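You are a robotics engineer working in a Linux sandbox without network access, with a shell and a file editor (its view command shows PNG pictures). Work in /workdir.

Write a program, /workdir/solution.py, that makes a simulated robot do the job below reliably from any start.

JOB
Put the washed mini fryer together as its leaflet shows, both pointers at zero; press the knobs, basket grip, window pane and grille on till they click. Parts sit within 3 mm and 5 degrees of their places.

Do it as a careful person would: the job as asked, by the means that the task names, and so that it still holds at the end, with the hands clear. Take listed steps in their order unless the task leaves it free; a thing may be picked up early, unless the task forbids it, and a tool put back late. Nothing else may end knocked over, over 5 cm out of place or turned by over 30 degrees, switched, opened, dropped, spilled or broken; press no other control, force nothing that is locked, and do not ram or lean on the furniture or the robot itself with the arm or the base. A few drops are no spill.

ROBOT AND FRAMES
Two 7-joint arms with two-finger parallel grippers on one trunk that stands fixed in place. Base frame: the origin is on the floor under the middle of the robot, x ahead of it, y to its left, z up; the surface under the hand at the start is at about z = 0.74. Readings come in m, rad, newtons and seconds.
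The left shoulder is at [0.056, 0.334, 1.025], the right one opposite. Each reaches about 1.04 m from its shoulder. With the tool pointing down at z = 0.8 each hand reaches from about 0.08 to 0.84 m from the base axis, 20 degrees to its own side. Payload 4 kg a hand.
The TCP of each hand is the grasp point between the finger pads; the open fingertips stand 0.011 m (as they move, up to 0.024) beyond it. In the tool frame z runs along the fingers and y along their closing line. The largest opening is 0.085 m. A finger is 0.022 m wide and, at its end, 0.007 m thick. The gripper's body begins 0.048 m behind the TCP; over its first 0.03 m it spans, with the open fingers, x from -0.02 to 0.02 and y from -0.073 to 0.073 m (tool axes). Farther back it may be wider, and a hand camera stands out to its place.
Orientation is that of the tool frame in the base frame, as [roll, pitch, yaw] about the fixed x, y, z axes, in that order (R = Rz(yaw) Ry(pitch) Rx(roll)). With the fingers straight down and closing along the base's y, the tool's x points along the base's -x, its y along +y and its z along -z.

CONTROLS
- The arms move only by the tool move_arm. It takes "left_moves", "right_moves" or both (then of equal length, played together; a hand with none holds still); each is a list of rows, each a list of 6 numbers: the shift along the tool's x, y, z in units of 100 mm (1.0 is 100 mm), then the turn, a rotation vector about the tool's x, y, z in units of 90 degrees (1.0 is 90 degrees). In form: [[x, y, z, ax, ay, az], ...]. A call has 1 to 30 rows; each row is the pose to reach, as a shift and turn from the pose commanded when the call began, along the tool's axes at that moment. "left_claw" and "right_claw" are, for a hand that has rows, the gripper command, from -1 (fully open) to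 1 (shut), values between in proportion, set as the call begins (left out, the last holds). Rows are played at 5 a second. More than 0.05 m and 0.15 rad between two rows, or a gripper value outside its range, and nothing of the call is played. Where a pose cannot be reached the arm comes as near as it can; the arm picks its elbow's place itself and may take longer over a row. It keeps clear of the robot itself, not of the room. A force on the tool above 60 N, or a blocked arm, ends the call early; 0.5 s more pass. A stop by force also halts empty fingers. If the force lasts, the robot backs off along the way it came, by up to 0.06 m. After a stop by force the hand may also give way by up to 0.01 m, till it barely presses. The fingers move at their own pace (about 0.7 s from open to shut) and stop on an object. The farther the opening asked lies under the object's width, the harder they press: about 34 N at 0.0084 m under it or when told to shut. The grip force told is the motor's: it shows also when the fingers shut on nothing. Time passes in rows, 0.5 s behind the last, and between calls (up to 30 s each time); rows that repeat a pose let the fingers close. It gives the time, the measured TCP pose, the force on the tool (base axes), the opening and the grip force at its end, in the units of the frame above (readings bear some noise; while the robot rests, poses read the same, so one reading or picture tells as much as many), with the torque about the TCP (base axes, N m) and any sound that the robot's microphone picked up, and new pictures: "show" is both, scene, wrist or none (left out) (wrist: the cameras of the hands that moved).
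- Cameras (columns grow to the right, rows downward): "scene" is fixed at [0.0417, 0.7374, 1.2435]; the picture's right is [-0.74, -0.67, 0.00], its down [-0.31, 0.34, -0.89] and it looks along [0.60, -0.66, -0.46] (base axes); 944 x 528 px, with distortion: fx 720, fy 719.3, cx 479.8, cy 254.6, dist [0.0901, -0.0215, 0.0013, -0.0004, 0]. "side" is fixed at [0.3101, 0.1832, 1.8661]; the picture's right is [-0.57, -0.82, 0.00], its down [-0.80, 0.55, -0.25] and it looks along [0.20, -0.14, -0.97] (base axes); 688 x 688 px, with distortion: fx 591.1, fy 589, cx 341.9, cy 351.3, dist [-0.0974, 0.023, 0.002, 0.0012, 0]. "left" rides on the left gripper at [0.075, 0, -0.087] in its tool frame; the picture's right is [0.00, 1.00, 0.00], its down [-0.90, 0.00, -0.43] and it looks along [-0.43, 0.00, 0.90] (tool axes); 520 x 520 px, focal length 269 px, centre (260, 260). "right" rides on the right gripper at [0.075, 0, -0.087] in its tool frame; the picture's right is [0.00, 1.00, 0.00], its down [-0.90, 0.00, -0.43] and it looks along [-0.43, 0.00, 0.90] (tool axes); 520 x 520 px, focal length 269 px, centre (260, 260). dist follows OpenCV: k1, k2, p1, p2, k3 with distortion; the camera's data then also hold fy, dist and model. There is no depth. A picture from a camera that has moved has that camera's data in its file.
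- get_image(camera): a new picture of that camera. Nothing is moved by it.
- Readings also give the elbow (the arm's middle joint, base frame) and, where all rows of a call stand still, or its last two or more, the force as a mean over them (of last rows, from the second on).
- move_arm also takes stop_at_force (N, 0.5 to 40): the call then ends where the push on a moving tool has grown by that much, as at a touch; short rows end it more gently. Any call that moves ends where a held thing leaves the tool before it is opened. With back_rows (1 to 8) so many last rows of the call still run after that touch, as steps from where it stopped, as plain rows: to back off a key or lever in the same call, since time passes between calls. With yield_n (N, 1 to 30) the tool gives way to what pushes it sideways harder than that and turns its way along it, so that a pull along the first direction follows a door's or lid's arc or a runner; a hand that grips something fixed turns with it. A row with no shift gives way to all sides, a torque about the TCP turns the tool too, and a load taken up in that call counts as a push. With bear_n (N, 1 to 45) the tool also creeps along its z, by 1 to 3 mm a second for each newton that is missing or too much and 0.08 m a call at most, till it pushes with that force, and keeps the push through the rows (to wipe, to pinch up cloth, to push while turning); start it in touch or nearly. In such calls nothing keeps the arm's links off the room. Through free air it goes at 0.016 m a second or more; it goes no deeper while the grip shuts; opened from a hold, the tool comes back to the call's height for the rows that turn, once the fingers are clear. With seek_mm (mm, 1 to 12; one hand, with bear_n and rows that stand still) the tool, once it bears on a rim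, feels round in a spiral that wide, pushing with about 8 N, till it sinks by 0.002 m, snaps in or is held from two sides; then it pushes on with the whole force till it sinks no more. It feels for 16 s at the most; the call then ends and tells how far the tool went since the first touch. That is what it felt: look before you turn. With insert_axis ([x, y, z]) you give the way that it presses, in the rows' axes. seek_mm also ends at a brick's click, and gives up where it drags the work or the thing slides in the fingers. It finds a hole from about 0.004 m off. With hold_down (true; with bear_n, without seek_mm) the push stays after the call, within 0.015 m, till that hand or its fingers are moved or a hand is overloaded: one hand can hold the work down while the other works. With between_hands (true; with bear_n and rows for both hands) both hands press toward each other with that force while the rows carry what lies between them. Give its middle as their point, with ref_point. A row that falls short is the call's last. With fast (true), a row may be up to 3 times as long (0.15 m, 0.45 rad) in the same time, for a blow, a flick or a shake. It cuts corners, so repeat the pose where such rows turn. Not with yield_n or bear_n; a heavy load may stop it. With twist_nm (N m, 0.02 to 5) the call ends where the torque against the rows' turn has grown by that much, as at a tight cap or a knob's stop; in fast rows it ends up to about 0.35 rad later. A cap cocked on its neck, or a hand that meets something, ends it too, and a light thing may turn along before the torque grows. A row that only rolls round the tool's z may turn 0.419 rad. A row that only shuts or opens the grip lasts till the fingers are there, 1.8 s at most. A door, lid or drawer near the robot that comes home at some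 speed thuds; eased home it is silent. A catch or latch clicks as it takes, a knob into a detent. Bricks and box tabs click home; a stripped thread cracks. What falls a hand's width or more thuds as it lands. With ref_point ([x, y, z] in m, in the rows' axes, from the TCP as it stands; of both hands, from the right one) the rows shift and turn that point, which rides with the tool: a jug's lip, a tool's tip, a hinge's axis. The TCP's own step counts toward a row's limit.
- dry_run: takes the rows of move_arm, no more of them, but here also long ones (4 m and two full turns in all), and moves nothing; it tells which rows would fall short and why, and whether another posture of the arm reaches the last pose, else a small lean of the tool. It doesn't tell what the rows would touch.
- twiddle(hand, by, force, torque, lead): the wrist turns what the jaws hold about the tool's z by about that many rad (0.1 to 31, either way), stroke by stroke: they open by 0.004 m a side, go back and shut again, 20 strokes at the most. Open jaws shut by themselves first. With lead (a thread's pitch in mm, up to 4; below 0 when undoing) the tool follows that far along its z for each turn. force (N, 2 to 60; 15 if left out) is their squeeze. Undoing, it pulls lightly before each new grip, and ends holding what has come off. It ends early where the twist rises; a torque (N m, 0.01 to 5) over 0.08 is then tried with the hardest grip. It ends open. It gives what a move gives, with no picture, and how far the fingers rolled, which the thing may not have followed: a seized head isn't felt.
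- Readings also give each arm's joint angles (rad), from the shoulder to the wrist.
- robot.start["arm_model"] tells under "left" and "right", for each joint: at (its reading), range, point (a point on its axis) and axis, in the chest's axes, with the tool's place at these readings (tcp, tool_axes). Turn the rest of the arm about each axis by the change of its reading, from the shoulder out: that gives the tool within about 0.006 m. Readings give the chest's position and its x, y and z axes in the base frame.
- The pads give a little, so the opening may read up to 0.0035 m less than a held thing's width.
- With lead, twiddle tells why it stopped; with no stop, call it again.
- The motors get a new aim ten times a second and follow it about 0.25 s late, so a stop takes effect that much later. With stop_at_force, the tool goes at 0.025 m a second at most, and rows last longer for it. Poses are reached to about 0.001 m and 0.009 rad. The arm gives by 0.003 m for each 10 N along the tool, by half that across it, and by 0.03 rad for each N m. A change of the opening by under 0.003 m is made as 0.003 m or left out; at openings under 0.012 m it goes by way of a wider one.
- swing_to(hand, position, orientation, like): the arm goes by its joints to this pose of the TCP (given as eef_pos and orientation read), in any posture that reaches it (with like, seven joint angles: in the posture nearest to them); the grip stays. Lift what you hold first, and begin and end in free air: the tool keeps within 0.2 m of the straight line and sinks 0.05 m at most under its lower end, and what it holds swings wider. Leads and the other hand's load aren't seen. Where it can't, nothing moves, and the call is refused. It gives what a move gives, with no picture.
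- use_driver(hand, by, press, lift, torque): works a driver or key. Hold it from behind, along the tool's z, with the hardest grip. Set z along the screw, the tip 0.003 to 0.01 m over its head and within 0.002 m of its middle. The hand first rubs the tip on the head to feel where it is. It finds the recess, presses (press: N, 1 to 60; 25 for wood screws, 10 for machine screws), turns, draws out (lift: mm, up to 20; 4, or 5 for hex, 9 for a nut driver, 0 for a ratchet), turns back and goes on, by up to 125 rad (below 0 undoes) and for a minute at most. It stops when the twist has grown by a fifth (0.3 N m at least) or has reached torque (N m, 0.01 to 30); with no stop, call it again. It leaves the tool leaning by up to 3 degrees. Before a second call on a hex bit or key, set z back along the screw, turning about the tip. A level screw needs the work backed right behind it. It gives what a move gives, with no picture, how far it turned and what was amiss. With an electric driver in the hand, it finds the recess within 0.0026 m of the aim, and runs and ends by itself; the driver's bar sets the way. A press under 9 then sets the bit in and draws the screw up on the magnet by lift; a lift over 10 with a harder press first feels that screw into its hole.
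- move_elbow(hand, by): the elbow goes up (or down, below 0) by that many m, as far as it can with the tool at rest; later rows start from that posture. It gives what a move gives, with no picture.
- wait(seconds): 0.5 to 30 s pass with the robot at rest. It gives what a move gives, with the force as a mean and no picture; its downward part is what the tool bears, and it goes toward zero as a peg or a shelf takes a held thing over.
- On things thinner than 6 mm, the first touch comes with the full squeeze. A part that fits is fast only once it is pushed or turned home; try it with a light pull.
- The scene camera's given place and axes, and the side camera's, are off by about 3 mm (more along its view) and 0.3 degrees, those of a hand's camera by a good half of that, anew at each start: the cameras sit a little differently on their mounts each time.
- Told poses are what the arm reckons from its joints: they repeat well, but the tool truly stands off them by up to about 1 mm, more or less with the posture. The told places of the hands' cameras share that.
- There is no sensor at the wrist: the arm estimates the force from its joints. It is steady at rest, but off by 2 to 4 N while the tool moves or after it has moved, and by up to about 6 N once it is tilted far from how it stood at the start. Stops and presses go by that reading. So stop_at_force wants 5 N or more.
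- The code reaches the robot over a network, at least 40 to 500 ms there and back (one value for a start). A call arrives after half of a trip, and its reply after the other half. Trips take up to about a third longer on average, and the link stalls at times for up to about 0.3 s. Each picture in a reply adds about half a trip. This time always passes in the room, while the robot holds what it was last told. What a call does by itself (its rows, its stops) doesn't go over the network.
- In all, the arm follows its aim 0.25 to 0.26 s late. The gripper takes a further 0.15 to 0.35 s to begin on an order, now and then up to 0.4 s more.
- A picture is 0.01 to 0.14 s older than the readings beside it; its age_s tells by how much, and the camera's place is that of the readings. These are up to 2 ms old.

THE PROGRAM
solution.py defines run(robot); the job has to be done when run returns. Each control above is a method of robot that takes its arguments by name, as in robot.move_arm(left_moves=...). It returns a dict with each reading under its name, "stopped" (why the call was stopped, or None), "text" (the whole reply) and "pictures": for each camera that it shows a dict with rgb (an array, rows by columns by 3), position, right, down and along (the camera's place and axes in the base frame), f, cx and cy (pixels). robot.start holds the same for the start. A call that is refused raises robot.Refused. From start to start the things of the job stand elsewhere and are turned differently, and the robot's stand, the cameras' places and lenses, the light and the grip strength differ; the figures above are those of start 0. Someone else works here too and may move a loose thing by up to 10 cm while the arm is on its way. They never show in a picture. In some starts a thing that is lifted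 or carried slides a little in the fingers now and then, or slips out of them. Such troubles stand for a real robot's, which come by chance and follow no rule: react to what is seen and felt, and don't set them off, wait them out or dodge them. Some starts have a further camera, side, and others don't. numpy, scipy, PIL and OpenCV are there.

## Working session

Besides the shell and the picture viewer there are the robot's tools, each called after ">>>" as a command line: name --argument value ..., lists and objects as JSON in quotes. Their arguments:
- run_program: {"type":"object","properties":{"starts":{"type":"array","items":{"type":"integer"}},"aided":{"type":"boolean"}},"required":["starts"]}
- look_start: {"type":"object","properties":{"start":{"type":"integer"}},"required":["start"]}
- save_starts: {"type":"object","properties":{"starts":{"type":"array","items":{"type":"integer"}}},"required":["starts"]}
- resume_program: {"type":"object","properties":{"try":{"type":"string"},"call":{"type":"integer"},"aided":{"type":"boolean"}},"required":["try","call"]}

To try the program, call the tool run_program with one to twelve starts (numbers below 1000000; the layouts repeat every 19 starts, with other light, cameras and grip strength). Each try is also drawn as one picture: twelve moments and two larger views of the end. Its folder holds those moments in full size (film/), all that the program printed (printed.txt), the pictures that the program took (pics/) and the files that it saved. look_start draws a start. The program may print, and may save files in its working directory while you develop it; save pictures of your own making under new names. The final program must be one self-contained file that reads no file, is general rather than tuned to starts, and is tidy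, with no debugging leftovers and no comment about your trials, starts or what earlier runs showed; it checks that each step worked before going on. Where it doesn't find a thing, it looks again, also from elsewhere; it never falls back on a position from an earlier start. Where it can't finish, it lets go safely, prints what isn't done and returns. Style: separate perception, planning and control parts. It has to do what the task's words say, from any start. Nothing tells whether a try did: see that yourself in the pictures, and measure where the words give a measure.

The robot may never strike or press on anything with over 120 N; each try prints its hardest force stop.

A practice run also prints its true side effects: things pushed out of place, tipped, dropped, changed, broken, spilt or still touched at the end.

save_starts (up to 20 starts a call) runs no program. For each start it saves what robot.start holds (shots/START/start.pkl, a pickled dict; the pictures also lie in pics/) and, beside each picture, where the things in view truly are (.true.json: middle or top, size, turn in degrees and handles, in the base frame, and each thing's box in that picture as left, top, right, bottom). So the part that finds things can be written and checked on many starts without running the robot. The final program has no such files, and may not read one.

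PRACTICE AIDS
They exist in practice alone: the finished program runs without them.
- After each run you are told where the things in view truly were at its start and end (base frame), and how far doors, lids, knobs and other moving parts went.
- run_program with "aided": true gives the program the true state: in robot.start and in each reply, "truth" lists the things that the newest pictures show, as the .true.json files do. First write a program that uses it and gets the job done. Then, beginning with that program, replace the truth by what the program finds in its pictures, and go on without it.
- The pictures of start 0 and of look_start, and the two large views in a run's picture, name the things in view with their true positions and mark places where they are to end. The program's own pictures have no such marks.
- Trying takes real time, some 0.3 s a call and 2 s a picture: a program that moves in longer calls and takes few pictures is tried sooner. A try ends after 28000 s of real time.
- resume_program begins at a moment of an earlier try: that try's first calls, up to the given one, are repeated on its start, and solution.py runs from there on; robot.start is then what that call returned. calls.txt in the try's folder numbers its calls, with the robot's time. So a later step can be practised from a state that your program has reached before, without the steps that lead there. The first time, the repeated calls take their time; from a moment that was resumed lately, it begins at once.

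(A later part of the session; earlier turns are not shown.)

```bash
cd /workdir; cat src/20_perception.py src/22_finding.py
```

```text
# ======================================================================================
# Perception: pictures
# ======================================================================================

TOLD_MOUNT = frame(CAMERA_PLACE, CAMERA_AXES)


class Picture:
    """A hand camera's picture with its true place, its edges and what the hand hides in it."""

    def __init__(self, raw, mount, gap):
        axes = Rotation.from_matrix(np.column_stack([raw['right'], raw['down'], raw['along']])).as_matrix()
        self.tool = frame(raw['position'], axes) @ inverse(TOLD_MOUNT)
        self.camera = self.tool @ mount
        self.focal, self.centre = raw['f'], np.array([raw['cx'], raw['cy']]) - 0.5
        self.rgb = np.asarray(raw['rgb'], np.float32)
        red, green, blue = cv2.split(self.rgb)
        self.layers = cv2.merge([(red + green + blue) / 3, 0.7 * (red - 1.12 * blue)])     # lightness, woodiness
        self.masked, self.changed, self.maps = np.zeros(red.shape, np.uint8), None, {}
        if gap is not None:
            self.mask(self.tool, finger_hulls(gap))

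    @property
    def eye(self):
        return self.camera[:3, 3]

    def pixels(self, points):
        local = carry(inverse(self.camera), points)
        return local[..., :2] / np.maximum(local[..., 2:], 0.005) * self.focal + self.centre

    def mask(self, pose, hulls):
        for hull in hulls:
            outline = cv2.convexHull(np.round(self.pixels(carry(pose, hull))).astype(np.int32))
            cv2.fillConvexPoly(self.masked, outline, 1)
            cv2.polylines(self.masked, [outline], True, 1, 4)
        self.maps.clear()

    def mask_unchanged(self, earlier, moved):
        """Mask what looks as in an earlier picture from about the same place; the fryer has since been `moved`."""
        square = grid((100, 200), (100, 200), (0, 1)) + self.eye - UP * 0.25
        now, size = cv2.GaussianBlur(self.rgb, None, 1.0), self.masked.shape[::-1]
        changed = self.masked + earlier.masked == 0
        for shift in (np.eye(4), moved):
            match = cv2.getPerspectiveTransform(*np.float32([earlier.pixels(square), self.pixels(carry(shift, square))]))
            then = cv2.warpPerspective(cv2.GaussianBlur(earlier.rgb, None, 1.0), match, size, borderMode=cv2.BORDER_REPLICATE)
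            gain = np.median((now + 1) / (then + 1), axis=(0, 1))
            least, most = cv2.erode(then, None), cv2.dilate(then, None)
            excess = np.maximum(np.minimum(least * gain, GLARE) - now, (now - most * gain) * (most < GLARE)).max(axis=2)
            changed &= excess > 0.06 * (30 + now.mean(axis=2))
        self.changed = cv2.morphologyEx(np.uint8(changed), cv2.MORPH_OPEN, np.ones((2, 2)))
        self.masked[cv2.dilate(self.changed, None, iterations=4) == 0] = 1
        self.maps.clear()

    def shows(self, pixels):
        inside = np.all((pixels > 4) & (pixels < np.array(self.masked.shape[::-1]) - 5), axis=-1)
        column, row = np.where(inside[..., None], pixels, 0).astype(int).T
        return inside & (self.masked[row, column] == 0).T

    def outward(self, points, tangents):
        """The pixels of edge points and the directions there that lead out of the thing."""
        pixels = self.pixels(points)
        along = self.pixels(points + 0.001 * tangents) - pixels
        return pixels, along[:, ::-1] * (-1, 1) / np.maximum(np.linalg.norm(along, axis=1, keepdims=True), 1e-9)

    def nearest_edges(self, pixels, normals, tones, reach):
        """For each pixel, how far along its normal a fitting edge lies, and how clear that is (0 to 1)."""
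        steps = np.arange(-reach - 3, reach + 3.1, 0.5)
        profile = 0
        for aside in (-1.2, 0, 1.2):
            spots = (pixels + aside * normals[:, ::-1] * (-1, 1))[:, None] + steps[:, None] * normals[:, None]
            profile += cv2.remap(self.layers, spots.astype(np.float32), None, cv2.INTER_LINEAR, None, cv2.BORDER_REPLICATE) / 3
        slopes = 2 * ndimage.gaussian_filter1d(profile, 1.3, axis=1, order=1, mode='nearest')
        strength = edge_strength(slopes[..., 0], slopes[..., 1], tones[:, None])
        before, here, after = strength[:, :-2], strength[:, 1:-1], strength[:, 2:]
        offsets = steps[1:-1] + 0.25 * (before - after) / np.minimum(before - 2 * here + after, -1e-6)
        contrast = here / (profile[:, 1:-1, 0] + 30)
        clear = (here > before) & (here >= after) & (abs(offsets) < reach + 0.5)
        clear = clear * contrast ** 2 / (contrast ** 2 + FAINT ** 2)
        best = np.argmax(clear * contrast ** 0.3 / (1 + (offsets / reach) ** 2), axis=1)
        chosen = np.arange(len(pixels)), best
        return np.where(clear[chosen] > 0, offsets[chosen], 0), clear[chosen]


FAINT = 0.035
GLARE = 245             # lighter than this, a picture shows no differences


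def edge_strength(lighter, woodier, tones):
    """How much a change of lightness and colour, going outward, looks like the edge of a thing of that tone."""
    return np.hypot(np.where(tones == ANY, lighter, np.maximum(-tones * lighter, 0)), np.maximum(woodier, 0))


def finger_hulls(gap):
    """Point sets that enclose the palm and the links of the fingers, in the tool's frame."""
    tip, half = finger_reach(gap) / MM, gap / 2 / MM
    links = ((20, ((0, -50), (25, -50), (45, -58), (45, -75), (0, -75))),
             (11, ((half, tip - 1), (half + 7, tip - 1), (half + 7, tip - 38), (half, tip - 38))),
             (7, ((half + 7, tip - 10), (half + 13, tip - 15), (half + 14, tip - 40), (half + 5, tip - 45))),
             (19, ((half + 3, tip - 42), (half + 10, tip - 38), (half + 16, tip - 43), (24, -70), (5, -70))),
             (10, ((half + 5, tip - 38), (half + 28, tip - 47), (68 + half / 5, -60), (60, -80))))
    return [np.array([(x, side * y, z) for x in (-depth, depth) for y, z in outline]) * MM
            for depth, outline in links for side in (-1, 1)]


# ======================================================================================
# Perception: fitting
# ======================================================================================

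@dataclass
class Sighting:
    pose: np.ndarray
    support: float          # the share of the edges in view that were found
    seen: float             # the share of the edges that face the camera and are in view


def edges_in_view(shape, pose, picture, others):
    """The shape's edge points that nothing hides: places, tangents, tones and weights."""
    eye = carry(inverse(pose), picture.eye)
    shown, tangents, tones = shape.facing(eye)
    clear = ~shape.hides(shape.points[shown], eye, shape.owners[shown])
    whole = shape.weights[shown][clear].sum()
    points = carry(pose, shape.points[shown])
    clear &= picture.shows(picture.pixels(points))
    for other, place in others:
        into = inverse(place)
        clear[clear] = ~other.hides(carry(into, points[clear]), carry(into, picture.eye))
    return shape.points[shown][clear], tangents[clear], tones[clear], shape.weights[shown][clear], whole


def refine(shape, pictures, pose, prior, spread, others=(), reaches=(5, 4, 3, 2, 2, 1.5, 1.5), pivot=None):
    """Fit a shape's edges to the pictures, starting from `pose`.

    `spread` tells how far it is likely to be from `prior`: in mm along and degrees about the axes
    of `pivot`, a frame that is the part's own unless it is given.
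    """
    pivot = prior if pivot is None else pivot
    stiffness = 1 / (np.array(spread, float) * np.repeat((MM, np.pi / 180), 3)) ** 2
    for turn_number, reach in enumerate(reaches):
        if turn_number in (0, 3):
            views = [(picture, *edges_in_view(shape, pose, picture, others)) for picture in pictures]
            views = [view for view in views if len(view[1]) > 3]
            if not views:
                return Sighting(pose, 0.0, 0.0)
        moved = inverse(pivot) @ pose @ inverse(prior) @ pivot
        drift = np.concatenate([moved[:3, 3], Rotation.from_matrix(moved[:3, :3]).as_rotvec()])
        matrix, pull, found = np.diag(stiffness), -stiffness * drift, 0.0
        for picture, points, tangents, tones, weights, _ in views:
            placed = carry(pose, points)
            pixels, normals = picture.outward(placed, tangents @ pose[:3, :3].T)
            offsets, clear = picture.nearest_edges(pixels, normals, tones, reach)
            local = carry(inverse(picture.camera), placed)
            slope = np.column_stack([normals, -np.sum(normals * local[:, :2], axis=1) / local[:, 2]])
            slope = (slope * picture.focal / local[:, 2:]) @ picture.camera[:3, :3].T @ pivot[:3, :3]
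            rows = np.hstack([slope, np.cross(carry(inverse(pivot), placed) - drift[:3], slope)])
            trust = weights * clear / (1 + (offsets / (0.4 * reach)) ** 2)
            matrix += rows.T @ (rows * trust[:, None])
            pull += rows.T @ (offsets * trust)
            found += np.sum(weights * clear / (1 + offsets ** 4))
        step = np.linalg.solve(matrix, pull)
        moved = frame(drift[:3] + step[:3], turn(np.degrees(step[3:])) @ turn(np.degrees(drift[3:])))
        pose = pivot @ moved @ inverse(pivot) @ prior
    in_view = [view[4].sum() for view in views]
    return Sighting(pose, found / sum(in_view), max(part / view[5] for part, view in zip(in_view, views)))


# ======================================================================================
# Perception: searching
# ======================================================================================

DIRECTIONS = 16
UNSEEN = 12             # what an edge that is out of sight counts for, in percent of a clear one


def edge_maps(picture, slack):
    """For each tone and outward direction, how well an edge fits within `slack` pixels of each pixel."""
    if not picture.maps:
        smooth = cv2.GaussianBlur(picture.layers, None, 0.8)
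        across, down = (cv2.Sobel(smooth, -1, dx, 1 - dx, scale=1 / 8) / (smooth[..., :1] + 30) for dx in (1, 0))
        picture.maps[0] = np.zeros((3, DIRECTIONS, *picture.masked.shape), np.uint8)
        for direction in range(DIRECTIONS):
            cos, sin = (float(function(2 * np.pi * direction / DIRECTIONS)) for function in (np.cos, np.sin))
            outward, sideways = cos * across + sin * down, cos * down - sin * across
            askew = 1.3 * np.hypot(sideways[..., 0], sideways[..., 1])
            for tone in (DARK, ANY, LIGHT):
                contrast = np.maximum(edge_strength(outward[..., 0], outward[..., 1], np.array(tone)) - askew, 0) ** 2
                picture.maps[0][tone, direction] = cv2.GaussianBlur(100 * contrast / (contrast + FAINT ** 2), None, 0.7)
    if slack not in picture.maps:
        disc = cv2.getStructuringElement(cv2.MORPH_ELLIPSE, (2 * slack + 1,) * 2)
        maps = np.empty(picture.maps[0].shape, np.int8)
        for layer in np.ndindex(3, DIRECTIONS):
            maps[layer] = cv2.dilate(picture.maps[0][layer], disc)
        maps -= (0.7 * maps[ANY].mean(axis=0, dtype=np.float32) + UNSEEN).astype(np.int8)
        maps[..., picture.masked > 0] = maps[..., [0, -1], :] = maps[..., [0, -1]] = 0
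        picture.maps = {0: picture.maps[0], slack: maps}
    return picture.maps[slack]


def rate(shape, pictures, pose, shifts, slack, count=48):
    """How well the shape's edges fit at `pose`, moved by each of the `shifts`."""
    total = np.zeros(len(shifts))
    for picture in pictures:
        maps = edge_maps(picture, slack)
        shown, tangents, tones = shape.facing(carry(inverse(pose), picture.eye))
        if len(shown):
            marks = np.cumsum(shape.weights[shown])
            chosen = np.searchsorted(marks, (np.arange(count) + 0.5) / count * marks[-1])
            points = carry(pose, shape.points[shown[chosen]])
            normals = picture.outward(points, tangents[chosen] @ pose[:3, :3].T)[1]
            directions = np.round(np.arctan2(normals[:, 1], normals[:, 0]) / 2 / np.pi * DIRECTIONS).astype(np.int32)
            local = (carry(inverse(picture.camera), points).T[:, :, None].astype(np.float32)
                     + np.ascontiguousarray((shifts @ picture.camera[:3, :3]).T[:, None], np.float32))
            scale = np.float32(picture.focal) / np.maximum(local[2], 0.005)
            columns, rows = (np.clip(local[axis] * scale + np.float32(picture.centre[axis] + 0.5), 0, size - 1).astype(np.int32)
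                             for axis, size in enumerate(picture.masked.shape[::-1]))
            layer = (tones[chosen].astype(np.int32) % 3 * DIRECTIONS + directions % DIRECTIONS) * maps.shape[2]
            total += maps.take((rows + layer[:, None]) * maps.shape[3] + columns).sum(axis=0) / count / 100
    return total


def grid(*ranges):
    """All the shifts within (reach, step) in mm along each axis."""
    return np.array(list(product(*(np.arange(-reach, reach + step / 2, step) for reach, step in ranges)))) * MM


def calibrate_mount(raw):
    """The camera's true pose on the tool, from where it sees the wide open fingers; None if it doesn't."""
    picture = Picture(raw, TOLD_MOUNT, None)
    shifts = grid((5, 0.5), (5, 0.5), (9, 1)) @ picture.camera[:3, :3].T
    guess = frame(shifts[rate(FINGER_PADS, [picture], picture.tool, shifts, 1, 64).argmax()]) @ picture.tool
    sighting = refine(FINGER_PADS, [picture], guess, picture.tool, (2, 2, 4, 0.1, 0.1, 0.1), pivot=picture.camera,
                      reaches=(2, 2, 1.5, 1.5))
    return inverse(sighting.pose) @ picture.camera if sighting.support > 0.65 else None


# ======================================================================================
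# Perception: finding the parts
# ======================================================================================

BENCH = np.array([(0.22, -0.53), (0.98, 0.46)])     # the corners of the stretch of table that is searched
TILE = 0.2
# How far a part may be from a guess, in mm along and degrees about the base's axes:
STEADY = (3, 3, 0.3, 0.1, 0.1, 15)      # it has kept its height and its tilt
LEVEL = (3, 3, 6, 0.1, 0.1, 15)         # it has kept its tilt
LOOSE = (3, 3, 5, 5, 5, 15)
GLIMPSE = 0.15          # with less than this share of its edges in view, nothing can be said about a part


def known(things, part):
    return [thing for thing in things if thing is not part and thing.pose is not None]


def occluders(part, things):
    others = [(SHAPES[thing.kind_name], thing.pose) for thing in known(things, part)]
    if part.kind_name == 'dark pad' and part.host.pose is not None:
        others.append((WELL_WALLS, part.host.pose))
    return others


def share_in_view(part, picture, things):
    *_, weights, whole = edges_in_view(SHAPES[part.kind_name], part.pose, picture, occluders(part, things))
    return weights.sum() / max(whole, 1)


def has_its_shade(part, pose, picture):
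    """Whether a pad is all over as light or as dark as it should be, compared with what lies round it."""
    if part.kind_name not in SHADES or picture.changed is not None:
        return True
    levels = []
    for across in ((-12, 0, 12), (-38, -33, 33, 38)):
        pixels = picture.pixels(carry(pose, np.array(list(product(across, range(-36, 37, 6), [7]))) * MM))
        columns, rows = pixels[picture.shows(pixels)].astype(int).T
        levels.append(picture.layers[rows, columns, 0] if len(rows) else np.nan)
    darkest, lightest = np.percentile(levels[0], (5, 95)) / np.median(levels[1])
    least, most = SHADES[part.kind_name]
    return least < darkest and lightest < most


def fit_part(part, pictures, things, guess, spread):
    pivot = frame(carry(guess, part.kind.middle))
    return refine(SHAPES[part.kind_name], pictures, guess, guess, spread, occluders(part, things), pivot=pivot)


def best_start(shape, pictures, poses, shifts):
    """Of all the poses, each moved by all the shifts, the one at which the shape's edges fit best."""
    scores = np.array([rate(shape, pictures, pose, shifts, 2, 96) for pose in poses])
    pose, shift = np.unravel_index(scores.argmax(), scores.shape)
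    return frame(shifts[shift]) @ poses[pose]


def follow(part, pictures, things, guess, spread=STEADY):
    """Fit a part that lies within a centimetre of `guess`."""
    shape = SHAPES[part.kind_name]
    poses = [swung(guess, carry(guess, part.kind.middle), UP * np.degrees(0.002 * step / shape.radius)) for step in range(-3, 4)]
    depth = 12 if spread == LEVEL and len(pictures) > 1 else 0
    start = best_start(shape, pictures, poses, grid((9, 1.5), (9, 1.5), (depth, 3)))
    near, far = (fit_part(part, pictures, things, pose, spread) for pose in (guess, start))
    return far if far.support > near.support + 0.02 else near


def confirm(part, pictures, things, sighting, leniency=0.0):
    """The sighting with the support that the pictures give it one by one; None if that isn't enough."""
    views = [fit_part(part, [picture], things, sighting.pose, STEADY) for picture in pictures]
    seen = np.array([view.seen for view in views])
    if seen.max() < GLIMPSE or not has_its_shade(part, sighting.pose, pictures[seen.argmax()]):
        return None
    support = np.average([view.support for view in views], weights=seen ** 2)
    clearest = views[int(np.argmax(seen * [view.support for view in views]))]
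    return Sighting(clearest.pose, support, seen.max()) if support > SHAPES[part.kind_name].sure - leniency else None


def measure(part, pictures, things):
    """Where exactly a part is, and whether it lies otherwise than was thought; None if it isn't there."""
    steady = follow(part, pictures, things, part.pose, LEVEL if part.kind.perch and not part.on_fryer else STEADY)
    loose = follow(part, pictures, things, steady.pose, LOOSE)
    changed = loose.support > steady.support + 0.07
    sighting = confirm(part, pictures, things, loose if changed else steady, leniency=0.08 * part.on_fryer)
    return sighting and (sighting.pose, changed)


def gauge(part, picture):
    """Where a held part is, which may have slid down in the fingers, swivelled or, held by one end, sagged."""
    shape, guess = SHAPES[part.kind_name], part.pose
    pivot = frame(picture.tool[:3, 3], guess[:3, :3])
    lever = np.clip(carry(inverse(pivot) @ guess, part.kind.middle)[0] / 0.03, -1, 1)
    poses = [swung(guess, pivot[:3, 3], guess[:3, 1] * lever * angle) for angle in (0, 1.5, 3, 4.5, 6, 8)]
    start = best_start(shape, [picture], poses, grid((0, 1), (0, 1), (9, 1)) - UP * 0.007)
    tilts = 0.3 + 2 * abs(picture.tool[:3, 1] @ guess[:3, :2]) + (0, 3 * abs(lever))
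    spread = (0.8, 0.8, 6, *tilts, np.degrees(0.0005 / shape.radius))
    near, far = (refine(shape, [picture], pose, guess, spread, pivot=pivot) for pose in (guess, start))
    return far if far.support > near.support + 0.04 else near


def rests_of(kind, step, most=180):
    """The poses in which a kind of part lies on the origin, tipped to all sides in steps of so many degrees."""
    rests = []
    for tilt in range(0, min(most, 90 if kind.two_faced else 180) + 1, step):
        sides = max(round(360 * np.sin(np.radians(tilt)) / step), 1)
        rests += [kind.resting(turn(UP * 360 * side / sides)[1] * tilt) for side in range(sides)]
    return rests


def likely_poses(part, pictures, things, rests, area, heights):
    """The poses between the corners `area` at which the part's edges fit, the best first."""
    shape = SHAPES[part.kind_name]
    step = 2.2 * (2 + int(np.searchsorted((0.02, 0.07), shape.radius)))
    yaws = np.linspace(0, part.kind.period, int(part.kind.period / np.degrees(1.3 * step * MM / shape.radius)), endpoint=False)
    counts = np.ceil(np.ptp(area, axis=0) / TILE - 0.01).astype(int)
    size = np.ptp(area, axis=0) / counts
    nearest = min((picture.eye[2] - TABLE - np.mean(heights) for picture in pictures), default=1)
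    slack = round(step * np.clip(0.16 / nearest, 0.45, 0.9))
    scores, poses = [], []
    for tile in np.ndindex(*counts):
        middle = np.append(area[0] + (np.array(tile) + 0.5) * size, TABLE + np.mean(heights))
        plane = grid((size[0] / 2 / MM, step), (size[1] / 2 / MM, step), (0, 1))
        for thing in known(things, part):
            if min(heights) < 0.02 or thing.kind is part.kind and thing.kind_name not in SHADES:
                plane = plane[thing.distances((middle + plane) * (1, 1, 0) + UP * (thing.corners[:, 2].min() + 0.003)) > 0.004]
        shifts = np.vstack([plane + UP * (height - np.mean(heights)) for height in heights])
        showing = [picture for picture in pictures if picture.shows(picture.pixels(middle + shifts)).any()]
        if not showing:
            continue
        for rest, yaw in product(rests, yaws):
            pose = level(*middle, yaw) @ rest
            fits = rate(shape, showing, pose, shifts, slack)
            for _ in range(3):
                best = fits.argmax()
                if fits[best] > 0.1:
                    scores.append(fits[best])
                    poses.append(frame(shifts[best]) @ pose)
                    fits[np.sum((shifts - shifts[best]) ** 2, axis=1) < 0.02 ** 2] = 0
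    scores, poses = np.array(scores), np.reshape(poses, (-1, 4, 4))
    middles = poses[:, :3, :3] @ part.kind.middle + poses[:, :3, 3]
    while np.any(scores > 0):
        best = scores.argmax()
        yield poses[best]
        near = np.linalg.norm(middles - middles[best], axis=1) < 0.02
        scores[near] *= 0.97
        for twin in part.alike(poses[best]):
            cosines = (np.einsum('ij,nij->n', twin[:3, :3], poses[:, :3, :3]) - 1) / 2
            scores[near & (cosines > np.cos(np.radians(max(1.5 * yaws[1], 20))))] = 0


def merit(part, sighting):
    """How far a sighting is beyond doubt; lying flat on the table speaks for it."""
    return sighting.support - SHAPES[part.kind_name].sure + 0.06 * replace(part, pose=sighting.pose).steady


def is_possible(part, things, sighting):
    """Whether enough of the part shows, and it isn't sunk into the table or into a thing beside it."""
    lying = replace(part, pose=sighting.pose)
    points = carry(sighting.pose, SHAPES[part.kind_name].points[::5])
    if sighting.seen < (0.35 if lying.on_fryer else 0.55 if lying.upset else 0.4) or points[:, 2].min() < TABLE - 0.008:
        return False
    return lying.on_fryer or not lying.upset or all(thing.distances(points).min() > -0.014 for thing in known(things, part))


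def search(part, pictures, things, area, rests, heights, leniency=0.0):
    """The sightings of a part between the corners `area`, the best first."""
    spread = LOOSE if len(rests) > 1 else LEVEL if len(heights) > 1 else STEADY
    found = []
    for pose in islice(likely_poses(part, pictures, things, rests, area, heights), 16):
        sighting = follow(part, pictures, things, pose, spread)
        for _ in range(2 if len(rests) > 1 else 0):
            sighting = fit_part(part, pictures, things, sighting.pose, spread)
        sighting = confirm(part, pictures, things, sighting, leniency) if sighting.support > 0.3 else None
        if sighting and is_possible(part, things, sighting):
            found.append(sighting)
            if len(rests) == 1 and merit(part, sighting) > 0.2:
                break
    return sorted(found, key=lambda sighting: -merit(part, sighting))


def on_table(part):
    """The heights at which a part may lie off the fryer."""
    return sorted({0.0, part.kind.perch * MM})


def around(point, reach):
    """The corners of the stretch of table round a point."""
    return np.clip(point[:2] + np.array([[-reach], [reach]]), *BENCH)


def guess_poses(part, pictures, things, area):
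    """Sightings of a part that may have tumbled over the table: the plain ones first, then the doubtful."""
    doubtful = []
    for rests in ([part.kind.resting()], rests_of(part.kind, 90), rests_of(part.kind, 20)):
        for sighting in search(part, pictures, things, area, rests, on_table(part), 0.2):
            if merit(part, sighting) > 0:
                yield sighting
            else:
                doubtful.append(sighting)
    yield from sorted(doubtful, key=lambda sighting: -merit(part, sighting))


def how_it_lies(part, pictures, things, area, heights):
    """A list with the best sighting of a part, tipped in any way, in a small area, or with none."""
    upright, tipped = (search(part, pictures, things, area, rests, heights, 0.1)
                       for rests in ([part.kind.resting()], rests_of(part.kind, 15)))
    if upright and not (tipped and merit(part, tipped[0]) > merit(part, upright[0]) + 0.04):
        return upright[:1]
    return tipped[:1]


def changed_places(part, pictures):
    """The places at which something of the part's size best accounts for what has changed in the pictures."""
    radius = SHAPES[part.kind_name].radius
    points = np.append(BENCH.mean(axis=0), TABLE + 0.1) + grid((380, 10), (490, 10), (95, 10))
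    votes = []
    for picture in pictures:
        shares = cv2.GaussianBlur(np.float32(picture.changed), None, 1.2 * radius * picture.focal)
        votes.append(ndimage.map_coordinates(shares, picture.pixels(points).T[::-1], order=1))
    scores = np.sort(votes, axis=0)[-2]
    scores = (scores > 0.12) * (scores + np.mean(votes, axis=0))
    while scores.max() > 0:
        place = points[scores.argmax()]
        yield place
        scores[np.linalg.norm((points - place) * (1, 1, 0.3), axis=1) < radius + 0.02] = 0


def how_it_fell(part, pictures, things, place):
    """A list with the best sighting of a part near a place on the table or the fryer, or with none."""
    radius, height = SHAPES[part.kind_name].radius, place[2] - TABLE
    levels = [on_table(part)] if height < radius + 0.03 else []
    if height > 0.04 and min(thing.distances(place[None])[0] for thing in things if thing.fitted) < 0.02 + radius / 2:
        levels.append(np.arange(height + 0.015, max(height - radius - 0.015, 0.02), -0.005 - radius / 15))
    area = around(place, 0.02 + radius / 2)
    found = [sighting for heights in levels for sighting in how_it_lies(part, pictures, things, area, heights)]
    return sorted(found, key=lambda sighting: -merit(part, sighting))[:1]
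```

```bash
cd /workdir; cat src/30_planning.py src/40_control.py
```

```text
# ======================================================================================
# Planning
# ======================================================================================

BACK_WALL, SIDE_WALL = 0.985, -0.53
TOPPLES = 72                            # let go at a smaller tilt than this, a flat part falls onto its underside
FOOD_SIDE, FOOD_HEIGHT = 0.44, 0.04     # trays stand on the table beyond this y


class Arm:
    """What one arm can reach with its elbow up."""
    UPPER, FORE, WRIST, STRETCH = 0.4208, 0.3143, 0.3095, 0.722

    def __init__(self, hand, start):
        self.side = 1 if hand == 'left' else -1
        self.shoulder = np.array(start['chest position']) + (0.056, 0.334 * self.side, 0)
        self.limits = np.array(start['arm_model'][hand]['range'])
        self.home = frame((0.43, 0.35 * self.side, 1.04), tool_axes(180))

    def to_wrist(self, tool):
        return tool[:3, 3] - self.WRIST * tool[:3, 2] - self.shoulder

    def elbow(self, tool):
        span = self.to_wrist(tool)
        length = min(np.linalg.norm(span), self.UPPER + self.FORE - 0.002)
        out = span / np.linalg.norm(span)
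        over = UP - out * out[2]
        along = (self.UPPER ** 2 - self.FORE ** 2 + length ** 2) / (2 * length)
        return self.shoulder + out * along + over / np.linalg.norm(over) * np.sqrt(self.UPPER ** 2 - along ** 2)

    def joints(self, tool):
        upper = (self.elbow(tool) - self.shoulder) / self.UPPER
        fore = self.to_wrist(tool) - upper * self.UPPER
        fore /= np.linalg.norm(fore)
        hinge = np.cross(upper, fore) / np.linalg.norm(np.cross(upper, fore))
        first, second = (np.column_stack([np.cross(hinge, link), hinge, link]) for link in (upper, fore))
        q1, q2, q3 = Rotation.from_matrix(first).as_euler('ZYZ')
        q5, q6, q7 = Rotation.from_matrix(second.T @ tool[:3, :3] @ turn(UP * 180)).as_euler('ZYZ')
        return np.array([-q1, q2, q3, np.arccos(upper @ fore), q5, q6, q7]) * np.tile((self.side, 1), 4)[:7]

    def reaches(self, tool):
        if (not 0.3 < np.linalg.norm(self.to_wrist(tool)) <= self.STRETCH or tool[1, 3] * self.side < -0.2
                or self.elbow(tool)[1] < SIDE_WALL + 0.125):
            return False
        joints = self.joints(tool)
        margin = np.array([0.05, 0.05, 0.05, 0.05, 0.9, 0.08, 0.35])
        return bool(joints[5] > 0.3 and np.all(joints > self.limits[:, 0] + margin)
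                    and np.all(joints < self.limits[:, 1] - margin))

    def drawn_in(self, tool):
        """The level shift that brings a pose within reach."""
        span = self.to_wrist(tool)
        out = np.linalg.norm(span[:2])
        allowed = np.sqrt(max(self.STRETCH ** 2 - span[2] ** 2, 0.04))
        return np.append(span[:2] * min(allowed / out - 1, 0), 0)

    def unwound(self, tool):
        """The tool's spin, counted so that it doesn't pass the stop of the last joint."""
        span = self.to_wrist(tool)
        bearing = np.degrees(np.arctan2(span[1], span[0]))
        return bearing + (spin_and_lean(tool)[0] - bearing) % 360


class Room:
    """The table, the walls and the blocks of some parts, as things to keep clear of."""

    def __init__(self, parts):
        self.parts = [part for part in parts if part.pose is not None]

    def clearance(self, points, table=True):
        x, y, z = points.T
        return min(BACK_WALL - x.max(), y.min() - SIDE_WALL, z.min() - TABLE if table else 1,
                   np.maximum(FOOD_SIDE - y, z - TABLE - FOOD_HEIGHT).min(),
                   *(part.distances(points).min() for part in self.parts))

    def lift_needed(self, points, margin):
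        """How far the points have to be raised to pass over everything."""
        floor = np.where(points[:, 1] > FOOD_SIDE - margin, TABLE + FOOD_HEIGHT, TABLE + 0.01)
        for part in self.parts:
            heading = level(0, 0, 0, yaw_of(part.pose))
            blocks = carry(inverse(heading) @ part.pose, part.kind.corners).reshape(-1, 8, 3)
            least, most = blocks.min(axis=1), blocks.max(axis=1)
            local = carry(inverse(heading), points)[:, None]
            over = np.all(((local > least - margin) & (local < most + margin))[..., :2], axis=2)
            floor = np.maximum(floor, (over * most[:, 2]).max(axis=1))
        return max((floor + margin - points[:, 2]).max(), 0.0)


def plan_route(room, carriers, start, goal, points, via=(), margin=0.02, lowest=0.0):
    """Poses from `start` to `goal` that keep `points`, given in the tool's frame, above everything.

    `carriers` lists the arms that come along, each with its tool's pose in the leading tool's frame.
    """
    arm = carriers[0][0]
    stations = np.array([[*pose[:3, 3], arm.unwound(pose), *spin_and_lean(pose)[1]] for pose in (start, *via, goal)])
    ends, line = stations[[0, -1]], stations[:1]
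    for first, second in zip(stations, stations[1:]):
        steps = 1 + int(max(np.linalg.norm((second - first)[:2]) / 0.015, np.linalg.norm((second - first)[3:]) / 6))
        line = np.vstack([line, np.linspace(first, second, steps + 1)[1:]])
    count = len(line)
    line[:, 2] = max(ends[:, 2].min(), lowest)
    poses = [frame(row[:3], tool_axes(row[3], row[4:])) for row in line]
    for _ in range(3):
        for pose in poses:
            for carrier, offset in carriers:
                pose[:3, 3] += carrier.drawn_in(pose @ offset)
            placed = carry(pose, points)
            pose[:2, 3] += min(BACK_WALL - placed[:, 0].max(), 0), max(SIDE_WALL - placed[:, 1].min(), 0)
        heights = np.array([pose[2, 3] + room.lift_needed(carry(pose, points), margin) for pose in poses])
        heights[[0, -1]] = np.maximum(heights[[0, -1]], ends[:, 2])
        steps = np.maximum(abs(np.arange(count)[:, None] - np.arange(count)) - 1, 0)
        for pose, height in zip(poses, (heights - 0.02 * steps).max(axis=1)):
            pose[2, 3] = height
    return poses + [goal]


def plan_approach(part, goal):
    """Poses by which a part from the table comes to a goal over the fryer from the side, not across the pan."""
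    aside = 0.12 + np.ptp(carry(goal, part.kind.corners)[:, 1]) / 2
    offset = part.pose[1, 3] - goal[1, 3]
    return [frame((0, np.sign(offset) * aside, 0)) @ goal] if abs(offset) > aside and not part.on_fryer else []


def close_up(part):
    """The point to look at and the distance for a close picture of the part."""
    size = np.ptp(part.kind.corners, axis=0)
    return part.middle + UP * 0.3 * size[2], max(0.19, 1.35 * size[:2].max())


def plan_view(room, arms, target, distance, avoid=()):
    """A hand and a pose from which its camera looks down on `target`, as steeply as it can."""
    sight = CAMERA_AXES @ (0, -0.37, 1) / np.hypot(0.37, 1)
    points = hand_points(WIDEST)
    options = []
    for hand, spin, slope in product(HANDS, (180, 225, 135, 270, 90), (0, 8, 16, 24, 32, 40, 50)):
        out = (target - arms[hand].shoulder)[:2]
        axes = tool_axes(spin, out / np.linalg.norm(out) * slope)
        tool = frame(target - axes @ (sight * distance + CAMERA_PLACE), axes)
        options.append((slope + abs(spin - 180) / 10 + 20 * np.linalg.norm(out), hand, tool))
    for _, hand, tool in sorted(options, key=lambda option: option[0]):
        fresh = all(apart(tool, earlier)[1] > 40 for earlier in avoid)
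        if fresh and arms[hand].reaches(tool) and room.clearance(carry(tool, points)) > 0.02:
            return hand, tool
    return None


@dataclass
class Hold:
    """A part, the hands that take it, their poses in its frame and the pose that it is to get."""
    part: Part
    hands: tuple
    grasp: Grasp
    tools: tuple
    goal: np.ndarray
    origin: np.ndarray = None
    lifted: bool = False

    def at(self, pose):
        return {hand: pose @ tool for hand, tool in zip(self.hands, self.tools)}

    def above(self, height):
        """The hands' poses over the part, on the steepest way along which the fingers slide onto it."""
        across = (self.part.pose @ self.tools[0])[:3, 1]
        return self.at(frame(unit(UP - across * across[2]) * height) @ self.part.pose)


def coming_down(points):
    """The points together with those that they pass on their way down."""
    return np.vstack([points + UP * height for height in (0, 0.025, 0.05, 0.08, 0.11)])


def grasp_works(parts, arms, hold, pose, opening, rise, floor=TABLE + 0.0005):
    """Whether the hands can come straight down from `rise` to the part at `pose`."""
    others = [part for part in parts if part is not hold.part]
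    off_seat = abs((pose - hold.part.seat)[:3, 3]) / (0.01, 0.002 if hold.part.kind.sunken else 0.01, 0.01)
    at_seat = hold.grasp.seats and tilt_of(pose) < 10 and off_seat.max() < 1
    around_body = Room(others)
    around_fingers = Room([part for part in others if not (at_seat and part.fitted)])
    for hand, tool in hold.at(pose).items():
        if not (arms[hand].reaches(tool) and arms[hand].reaches(raised(tool, rise))):
            return False
        shut = carry(tool, finger_points(hold.grasp.width))
        if (shut[:, 2].min() < floor or around_fingers.clearance(shut, table=False) < 0.0005
                or around_fingers.clearance(coming_down(carry(tool, finger_points(opening))), table=False) < 0.001
                or around_body.clearance(coming_down(carry(tool, body_points(opening)))) < 0.005):
            return False
    return True


def plan_hold(parts, arms, part, pose, goals, seating, grasps=None):
    """The cheapest way to take the part at `pose` and bring it to one of `goals`, or None."""
    options = []
    for grasp, goal in product(grasps or part.kind.grasps, goals):
        if grasp.seats or not seating:
            turning = abs(wrapped(yaw_of(goal) - yaw_of(pose)))
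            for hands in ([HANDS, HANDS[::-1]] if len(grasp.tools) == 2 else [(hand,) for hand in HANDS]):
                hold = Hold(part, hands, grasp, grasp.tools, goal)
                tool = pose @ grasp.tools[0]
                crossing = -100 * sum(arms[hand].side * at[1, 3] for hand, at in hold.at(pose).items())
                facing = 3 * (tool[1, 0] < -0.5) + 8 * (tool[0, 0] < -0.7)
                options.append((grasp.cost + turning / 10 + crossing + facing + part.aversion(tool), hold))
    rise = part.kind.entry * MM + 0.015 if seating else 0.03
    for _, hold in sorted(options, key=lambda option: option[0]):
        crossed = len(hold.hands) == 2 and any(
            tools['left'][1, 3] < tools['right'][1, 3] + 0.09 or tools['left'][0, 0] < 0
            for tools in (hold.at(pose), hold.at(hold.goal)))
        if (not crossed and grasp_works(parts, arms, hold, pose, hold.grasp.opening, 0.04)
                and grasp_works(parts, arms, hold, hold.goal, hold.grasp.width + 0.008, rise, TABLE - 0.004)):
            return hold
    return None


def bare_spots(parts, part, outline):
    """Poses on the bare table around the fryer where this outline has room, the nearest to the part first."""
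    room = Room([other for other in parts if other is not part])
    spots = [level(x, y, TABLE) for x in np.arange(0.34, 0.75, 0.04) for y in np.arange(-0.38, 0.35, 0.04)]
    spots.sort(key=lambda spot: np.linalg.norm((spot[:2, 3] - part.middle[:2])) + abs(spot[0, 3] - 0.52))
    margins = np.array([room.clearance(carry(spot, outline * (1, 1, 0) + UP * 0.003), table=False) for spot in spots])
    return [spot for spot, margin in zip(spots, margins) if margin >= min(0.045, margins.max() - 0.01) > 0]


def plan_regrasp(parts, arms, part):
    """A hold that takes the part to a bare spot from where it can be taken to its seat, or None."""
    yaws = np.arange(0, 360, part.kind.period)
    for spot in bare_spots(parts, part, part.kind.underside)[:20]:
        if plan_hold(parts, arms, part, spot, part.seats(), seating=True):
            hold = plan_hold(parts, arms, part, part.pose, [spot @ level(0, 0, 0, yaw) for yaw in yaws], seating=False)
            if hold:
                return hold
    return None


def pinching_lines(part):
    """Place, direction, width and depth of the part's fairly level pinching lines; on a flat part, also levelled."""
    for place, direction, width in part.kind.jaws:
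        place, across = carry(part.pose, np.array(place) * MM), part.pose[:3, :3] @ direction
        if abs(across[2]) < 0.7:
            yield place, across, width * MM, 0.006
        if part.kind.flat and direction == X and 0.1 < abs(across[2]) < 0.55:
            yield place, unit(across * (1, 1, 0)), width * MM, 0.006 + abs(across[2]) * width * MM / 2


def free_grasps(part):
    """Grasps for a part that lies anyhow: along its pinching lines, rolled about them."""
    lowest = part.corners[:, 2].min()
    floor = lowest + 0.002 if lowest > TABLE + 0.006 else TABLE + 0.0012
    for (place, across, gap, depth), side, roll in product(pinching_lines(part), (1, -1), range(-50, 51, 10)):
        across = side * across
        along = turn(across * roll) @ unit(across * across[2] - UP)
        tool = frame(place + along * (depth - finger_reach(gap)), np.column_stack([np.cross(across, along), across, along]))
        lift = max(floor - carry(tool, finger_points(gap))[:, 2].min(), 0)
        tool = raised(tool, lift)
        if lift < 0.013 and part.distances(carry(tool, body_points(gap))).min() > 0.003:
            for spare, extra in ((0.018, 0), (0.008, 15))[:1 + part.on_fryer]:
                cost = 0.2 * abs(roll) + 20 * abs(across[2]) + extra
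                yield Grasp((inverse(part.pose) @ tool,), gap, min(gap + spare, WIDEST), cost, False)


def seat_grasps(part):
    """Grasps through the notches of the well for a part that lies askew in it."""
    for grasp in part.kind.grasps if part.kind.sunken else ():
        tool = part.seat @ grasp.tools[0]
        along, across, depth = carry(inverse(tool), part.middle)
        tool = tool @ frame((0, across, 0))
        if (grasp.seats and abs(along) < 0.035 and abs(across) < 0.02 and 0 < finger_reach(grasp.width) - depth < 0.022
                and part.distances(coming_down(carry(tool, finger_points(grasp.opening)))).min() > 0.001):
            yield replace(grasp, tools=(inverse(part.pose) @ tool,), cost=grasp.cost - 10)


def plan_turn(parts, arms, part):
    """A hold that lays the part on a bare spot as nearly upright as the wrist allows, or None."""
    leans = np.array([(roll, slant) for roll in range(-80, 81, 5) for slant in range(-55, 56, 5)
                      if np.hypot(roll / 80, slant / 55) <= 1])
    attitudes = np.array([DOWN @ turn((slant, roll, 0)) for roll, slant in leans])
    options = {}
    for grasp, hand in product([*seat_grasps(part), *free_grasps(part)], HANDS):
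        hold = Hold(part, (hand,), grasp, grasp.tools, None)
        if grasp_works(parts, arms, hold, part.pose, grasp.opening, 0.04):
            held = inverse(grasp.tools[0])
            upright = attitudes[:, 2] @ held[:3, 2]
            tilts = np.degrees(np.arccos(np.clip(abs(upright) if part.kind.two_faced else upright, -1, 1)))
            bottoms, hand_bottoms = ((attitudes[:, 2] @ points.T).min(axis=1) for points in (
                carry(held, part.kind.corners), np.vstack([finger_points(grasp.opening), body_points(grasp.opening) + UP * 0.006])))
            drops = np.maximum(bottoms - hand_bottoms + 0.001, 0)
            costs = (tilts + grasp.cost + 0.25 * np.hypot(*leans.T) + 2000 * drops - 30 * arms[hand].side * part.middle[1]
                     + part.aversion(part.pose @ grasp.tools[0]))
            for most in (80, 70, 60, 45, 30):
                best = np.argmin(costs + 1000 * (np.hypot(*leans.T) > most))
                if drops[best] < 0.012:
                    options[id(grasp), hand, best] = costs[best], hold, attitudes[best] @ held[:3, :3], drops[best]
    spots = bare_spots(parts, part, grid((60, 60), (60, 60), (0, 1)))
    room = Room([other for other in parts if other is not part])
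    for _, hold, rotation, drop in sorted(options.values(), key=lambda option: option[0])[:60]:
        arm, start = arms[hold.hands[0]], part.pose @ hold.tools[0]
        lying = raised(part.kind.resting(Rotation.from_matrix(rotation).as_rotvec(degrees=True)), drop)
        for spot in spots[:24:3]:
            goals = [spot @ level(0, 0, 0, yaw) @ lying for yaw in range(0, 360, 30)]
            for hold.goal in sorted(goals, key=lambda goal: abs(arm.unwound(goal @ hold.tools[0]) - arm.unwound(start))):
                if (grasp_works(parts, arms, hold, hold.goal, hold.grasp.opening, 0.04)
                        and room.clearance(carry(hold.goal, part.kind.corners), table=False) > 0.01
                        and passable(arm, start, hold.goal @ hold.tools[0])):
                    return hold
    return None


def plan_righting(parts, arms, part):
    """A hold that turns the part toward upright or first takes it to where there is room for that, or None."""
    def gains(hold):
        return hold and (not part.kind.flat or part.kind.two_faced or tilt_of(hold.goal) < TOPPLES)

    hold = plan_turn(parts, arms, part)
    if gains(hold) or hold is None:
        return hold
    grasps = [grasp for grasp in free_grasps(part) if grasp.cost < 7]
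    lying = level(0, 0, 0, -yaw_of(part.pose)) @ frame(-np.append(part.middle[:2], part.corners[:, 2].min())) @ part.pose
    for spot, yaw in product(bare_spots(parts, part, grid((60, 60), (60, 60), (0, 1)))[::4], range(0, 180, 30)):
        staged = replace(part, pose=spot @ level(0, 0, 0, yaw) @ lying)
        distance, angle = apart(part.turned_like(staged.pose, part.pose), part.pose)
        if (distance > 0.03 or angle > 20) and gains(plan_turn([other for other in parts if other is not part], arms, staged)):
            if move := plan_hold(parts, arms, part, part.pose, part.alike(staged.pose), False, grasps):
                return move
    return hold


def passable(arm, start, goal):
    """Whether the wrist can turn from one pose to the other on the way that a route takes."""
    route = plan_route(Room([]), [(arm, np.eye(4))], raised(start, 0.04), raised(goal, 0.04), np.zeros((1, 3)))
    return all(arm.reaches(tool) for tool in route[::2])


def roomiest(parts, part, pose):
    """The pose on the table near this one at which the part has the most room."""
    room = Room([other for other in parts if other is not part])
    poses = [frame(shift) @ pose for shift in grid((40, 20), (40, 20), (0, 1))]
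    return max(poses, key=lambda other: min(room.clearance(carry(other, part.kind.underside + UP * 0.005), table=False), 0.05)
               - 0.05 * apart(other, pose)[0])


def plan_rake(parts, arms, part):
    """Hand, opening and the two ends of a stroke that draws a flat part nearer with the fingertips."""
    room = Room([other for other in parts if other is not part])
    outline = carry(part.pose, part.kind.underside)
    middle = outline.mean(axis=0)
    facing = wrapped(yaw_of(part.pose), 90)
    options = []
    for hand, share, slope, sideways, gap, stroke in product(
            HANDS, (1.0, 0.6, 0.0), range(10, 56, 5), (0, -10, 10, -20, 20), (0.04, 0.01), (0.09, 0.05)):
        heading = turn(UP * facing * share)
        tip = middle + heading[:, 0] * (((outline - middle) @ heading[:, 0]).max() + 0.012)
        axes = tool_axes(180 + facing * share, heading[:2, :2] @ (slope, sideways))
        tool = frame(tip - axes[:, 2] * finger_reach(gap), axes)
        tool = raised(tool, part.pose[2, 3] + 0.002 - carry(tool, finger_points(gap))[:, 2].min())
        cost = (slope + 2 * abs(sideways) + 20 * (1 - share) - 400 * gap - 300 * stroke
                - 100 * arms[hand].side * middle[1])
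        options.append((cost, hand, gap, tool, -heading[:, 0] * (stroke + 0.012)))
    for _, hand, gap, tool, pull in sorted(options, key=lambda option: option[0]):
        shifts = [frame(pull * share) for share in (0, 0.25, 0.5, 0.75, 1)]
        if (arms[hand].reaches(raised(tool, 0.03)) and all(arms[hand].reaches(shift @ tool) for shift in shifts)
                and all(room.clearance(carry(shift @ tool, hand_points(gap)), table=False) > 0.006 for shift in shifts)
                and all(room.clearance(carry(shift, outline + UP * 0.003), table=False) > 0.004 for shift in shifts[2:])):
            return hand, gap, tool, shifts[-1] @ tool
    return None


def plan_drag(parts, arms, part):
    """Hand, pose and pull with which the shut fingertips, pressed on a part, draw it to where it is easier to take."""
    room = Room([other for other in parts if other is not part])
    tall = Room([other for other in room.parts if other.corners[:, 2].max() > TABLE + 0.03])
    outline = carry(part.pose, part.kind.underside) * (1, 1, 0) + UP * (part.corners[:, 2].min() + 0.003)
    least = min(room.clearance(outline, table=False), 0.005) - 0.001

    def ease(pull):
        place = (part.middle + pull)[:2]
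        remote = np.linalg.norm(place - np.clip(place, (0.4, -0.38), (0.7, 0.32)))
        return min(tall.clearance(outline + pull + UP * 0.03, table=False), 0.08) - 0.7 * remote

    pulls = [turn(UP * heading)[:, 0] * stroke for heading, stroke in product(range(0, 360, 20), (0.1, 0.05))]
    pulls = [pull for pull in pulls if ease(pull) > ease(0 * pull) + 0.01
             and all(room.clearance(outline + pull * share, table=False) > least for share in (0.1, 0.25, 0.5, 0.75, 1))]
    leans = [np.zeros(2)] + [turn(UP * way)[:2, 0] * slope for slope in range(10, 56, 10) for way in range(0, 360, 30)]
    points = hand_points(0)
    for pull in sorted(pulls, key=ease, reverse=True):
        along = part.pose[:3, 1 if part.kind.period == 180 else 0] * (1, 1, 0)
        tip = part.middle + along * (along @ unit(pull)) * 0.3 * np.ptp(part.corners @ along)
        for lean, hand, spin in product(leans, sorted(HANDS, key=lambda hand: -arms[hand].side * tip[1]), (180, 135, 225, 90, 270)):
            axes = tool_axes(spin, lean)
            tool = frame(tip - axes[:, 2] * finger_reach(0), axes)
            tool = raised(tool, part.corners[:, 2].min() + 0.002 - carry(tool, points)[:, 2].min())
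            if (lean @ pull[:2] <= 0 and arms[hand].reaches(raised(tool, 0.04)) and arms[hand].reaches(tool)
                    and arms[hand].reaches(frame(pull) @ tool) and carry(tool, body_points(0))[:, 2].min() > TABLE + 0.01
                    and all(room.clearance(coming_down(carry(tool, points) + pull * share), table=False) > 0.004
                            for share in (0, 0.5, 1))):
                return hand, tool, pull
    return None


def plan_press(parts, arms, part):
    """Hand, opening and pose with which the fingertips rest on top of the part."""
    *top, gap = np.array(part.kind.press) * MM
    room = Room([other for other in parts if other is not part])
    for slope, hand, spin in product((0, 5, 10, 15, 20, 25), HANDS[::-1], ACROSS_X if gap else (180, 270, 90)):
        out = (part.pose[:3, 3] - arms[hand].shoulder)[:2]
        axes = tool_axes(yaw_of(part.pose) + spin, out / np.linalg.norm(out) * slope)
        tool = frame(carry(part.pose, top) - axes[:, 2] * finger_reach(gap), axes)
        tips = carry(tool, finger_points(gap))
        touching = tips[tips[:, 2] < tips[:, 2].min() + 0.001].mean(axis=0)
        tool[:3, 3] += carry(part.pose, top) - touching if not gap else UP * (carry(part.pose, top) - touching)
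        if arms[hand].reaches(raised(tool, 0.02)) and room.clearance(carry(tool, body_points(gap))) > 0.005:
            return hand, gap, tool
    return None



def plan_trim(part):
    """The pose that a fitted knob should be turned to, or the basket's grip be slid to."""
    if part.kind_name == 'knob':
        return part.pose @ level(0, 0, 0, -yaw_of(inverse(part.seat) @ part.pose))
    wanted = part.host.seat @ frame(np.array(part.place) * MM)
    return frame(-(inverse(wanted) @ part.pose)[0, 3] * wanted[:3, 0]) @ part.pose

# ======================================================================================
# Control
# ======================================================================================

class Setback(Exception):
    """A step didn't come off; the part has to be looked for and tried again."""
    weight = 1          # how many tries it uses up


class NotFound(Setback):
    weight = 5


class Driver:
    """Moves the hands by poses in the base frame and keeps the newest readings."""
    ROWS, ROW_TURN = 30, 7.5

    def __init__(self, robot):
        self.robot = robot
        self.readings = robot.start
        self.aims = {hand: self.pose(hand) for hand in HANDS}
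        self.snapped = False

    def pose(self, hand):
        angles = self.readings[hand + '_orientation']
        return frame(self.readings[hand + '_eef_pos'], Rotation.from_euler('xyz', angles).as_matrix())

    def gap(self, hand):
        return self.readings[hand + '_finger_gap']

    def elbow(self, hand):
        return np.array(self.readings[hand + '_elbow'])

    def call(self, control, **arguments):
        try:
            self.readings = getattr(self.robot, control)(**arguments)
        except self.robot.Refused as refusal:
            raise Setback(f'the robot refused a move ({refusal})') from refusal
        self.snapped |= 'snap' in str(self.readings.get('heard', ''))
        return self.readings['stopped']

    def resync(self, hands):
        for hand in hands:
            self.aims[hand] = self.pose(hand)

    def move(self, paths, step=0.04, gap=None, touch=None):
        """Follow each hand's list of poses; True if they got to the end without a stop."""
        legs = [{hand: self.aims[hand] for hand in paths}] + [dict(zip(paths, poses)) for poses in zip(*paths.values())]
        lengths = [max(max(np.divide(apart(a[hand], b[hand]), (step, self.ROW_TURN))) for hand in paths)
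                   for a, b in zip(legs, legs[1:])]
        marks = np.concatenate([[0], np.cumsum(np.maximum(lengths, 1e-6))])
        stations = np.interp(np.linspace(0, marks[-1], 2 + int(marks[-1]))[1:], marks, np.arange(len(legs)))
        rows = []
        for station in [*stations] + [stations[-1]] * (1 if touch else 2):
            leg = min(int(station), len(legs) - 2)
            rows.append({hand: between(legs[leg][hand], legs[leg + 1][hand], station - leg) for hand in paths})
        for first in range(0, len(rows), self.ROWS):
            batch = rows[first:first + self.ROWS]
            arguments = {'stop_at_force': touch} if touch else {}
            for hand in paths:
                arguments[hand + '_moves'] = [self.row(self.aims[hand], poses[hand]) for poses in batch]
                if gap is not None:
                    arguments[hand + '_claw'] = self.claw(gap)
            if stop := self.call('move_arm', **arguments):
                if 'left the tool' in stop:
                    self.call('wait', seconds=1.0)
                self.resync(paths)
                return False
            self.aims.update(batch[-1])
        if any(apart(self.aims[hand], self.pose(hand))[0] > 0.004 for hand in paths) and not touch:
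            self.resync(paths)
        return True

    @staticmethod
    def row(start, goal):
        step = inverse(start) @ goal
        return [*map(float, step[:3, 3] * 10), *map(float, Rotation.from_matrix(step[:3, :3]).as_rotvec(degrees=True) / 90)]

    @staticmethod
    def claw(gap):
        return float(np.clip(1 - 2 * gap / WIDEST, -1, 1))

    def grip(self, hands, gap):
        arguments = {hand + '_moves': [[0.0] * 6] for hand in hands}
        self.call('move_arm', **arguments, **{hand + '_claw': self.claw(gap) for hand in hands})

    def bear(self, hand, force, seek=None, pull=np.zeros(3)):
        """Press straight down, feeling round for a hole if `seek` (mm) is given or moving sideways by `pull`."""
        start = self.aims[hand]
        shares = np.linspace(0, 1, 5 + int(np.linalg.norm(pull) / 0.008))
        arguments = {hand + '_moves': [self.row(start, frame(pull * share) @ start) for share in shares], 'bear_n': force,
                     'insert_axis': (start[:3, :3].T @ -UP).tolist()}
        self.call('move_arm', **arguments, **({'seek_mm': seek} if seek else {}))
        self.resync([hand])

    def swing(self, hand, tool, joints):
        angles = Rotation.from_matrix(tool[:3, :3]).as_euler('xyz')
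        stopped = self.call('swing_to', hand=hand, position=tool[:3, 3].tolist(), orientation=angles.tolist(),
                            like=joints.tolist())
        self.aims[hand] = self.pose(hand) if stopped else tool

    def photograph(self, hand):
        return self.robot.get_image(camera=hand)['pictures'][hand]
```

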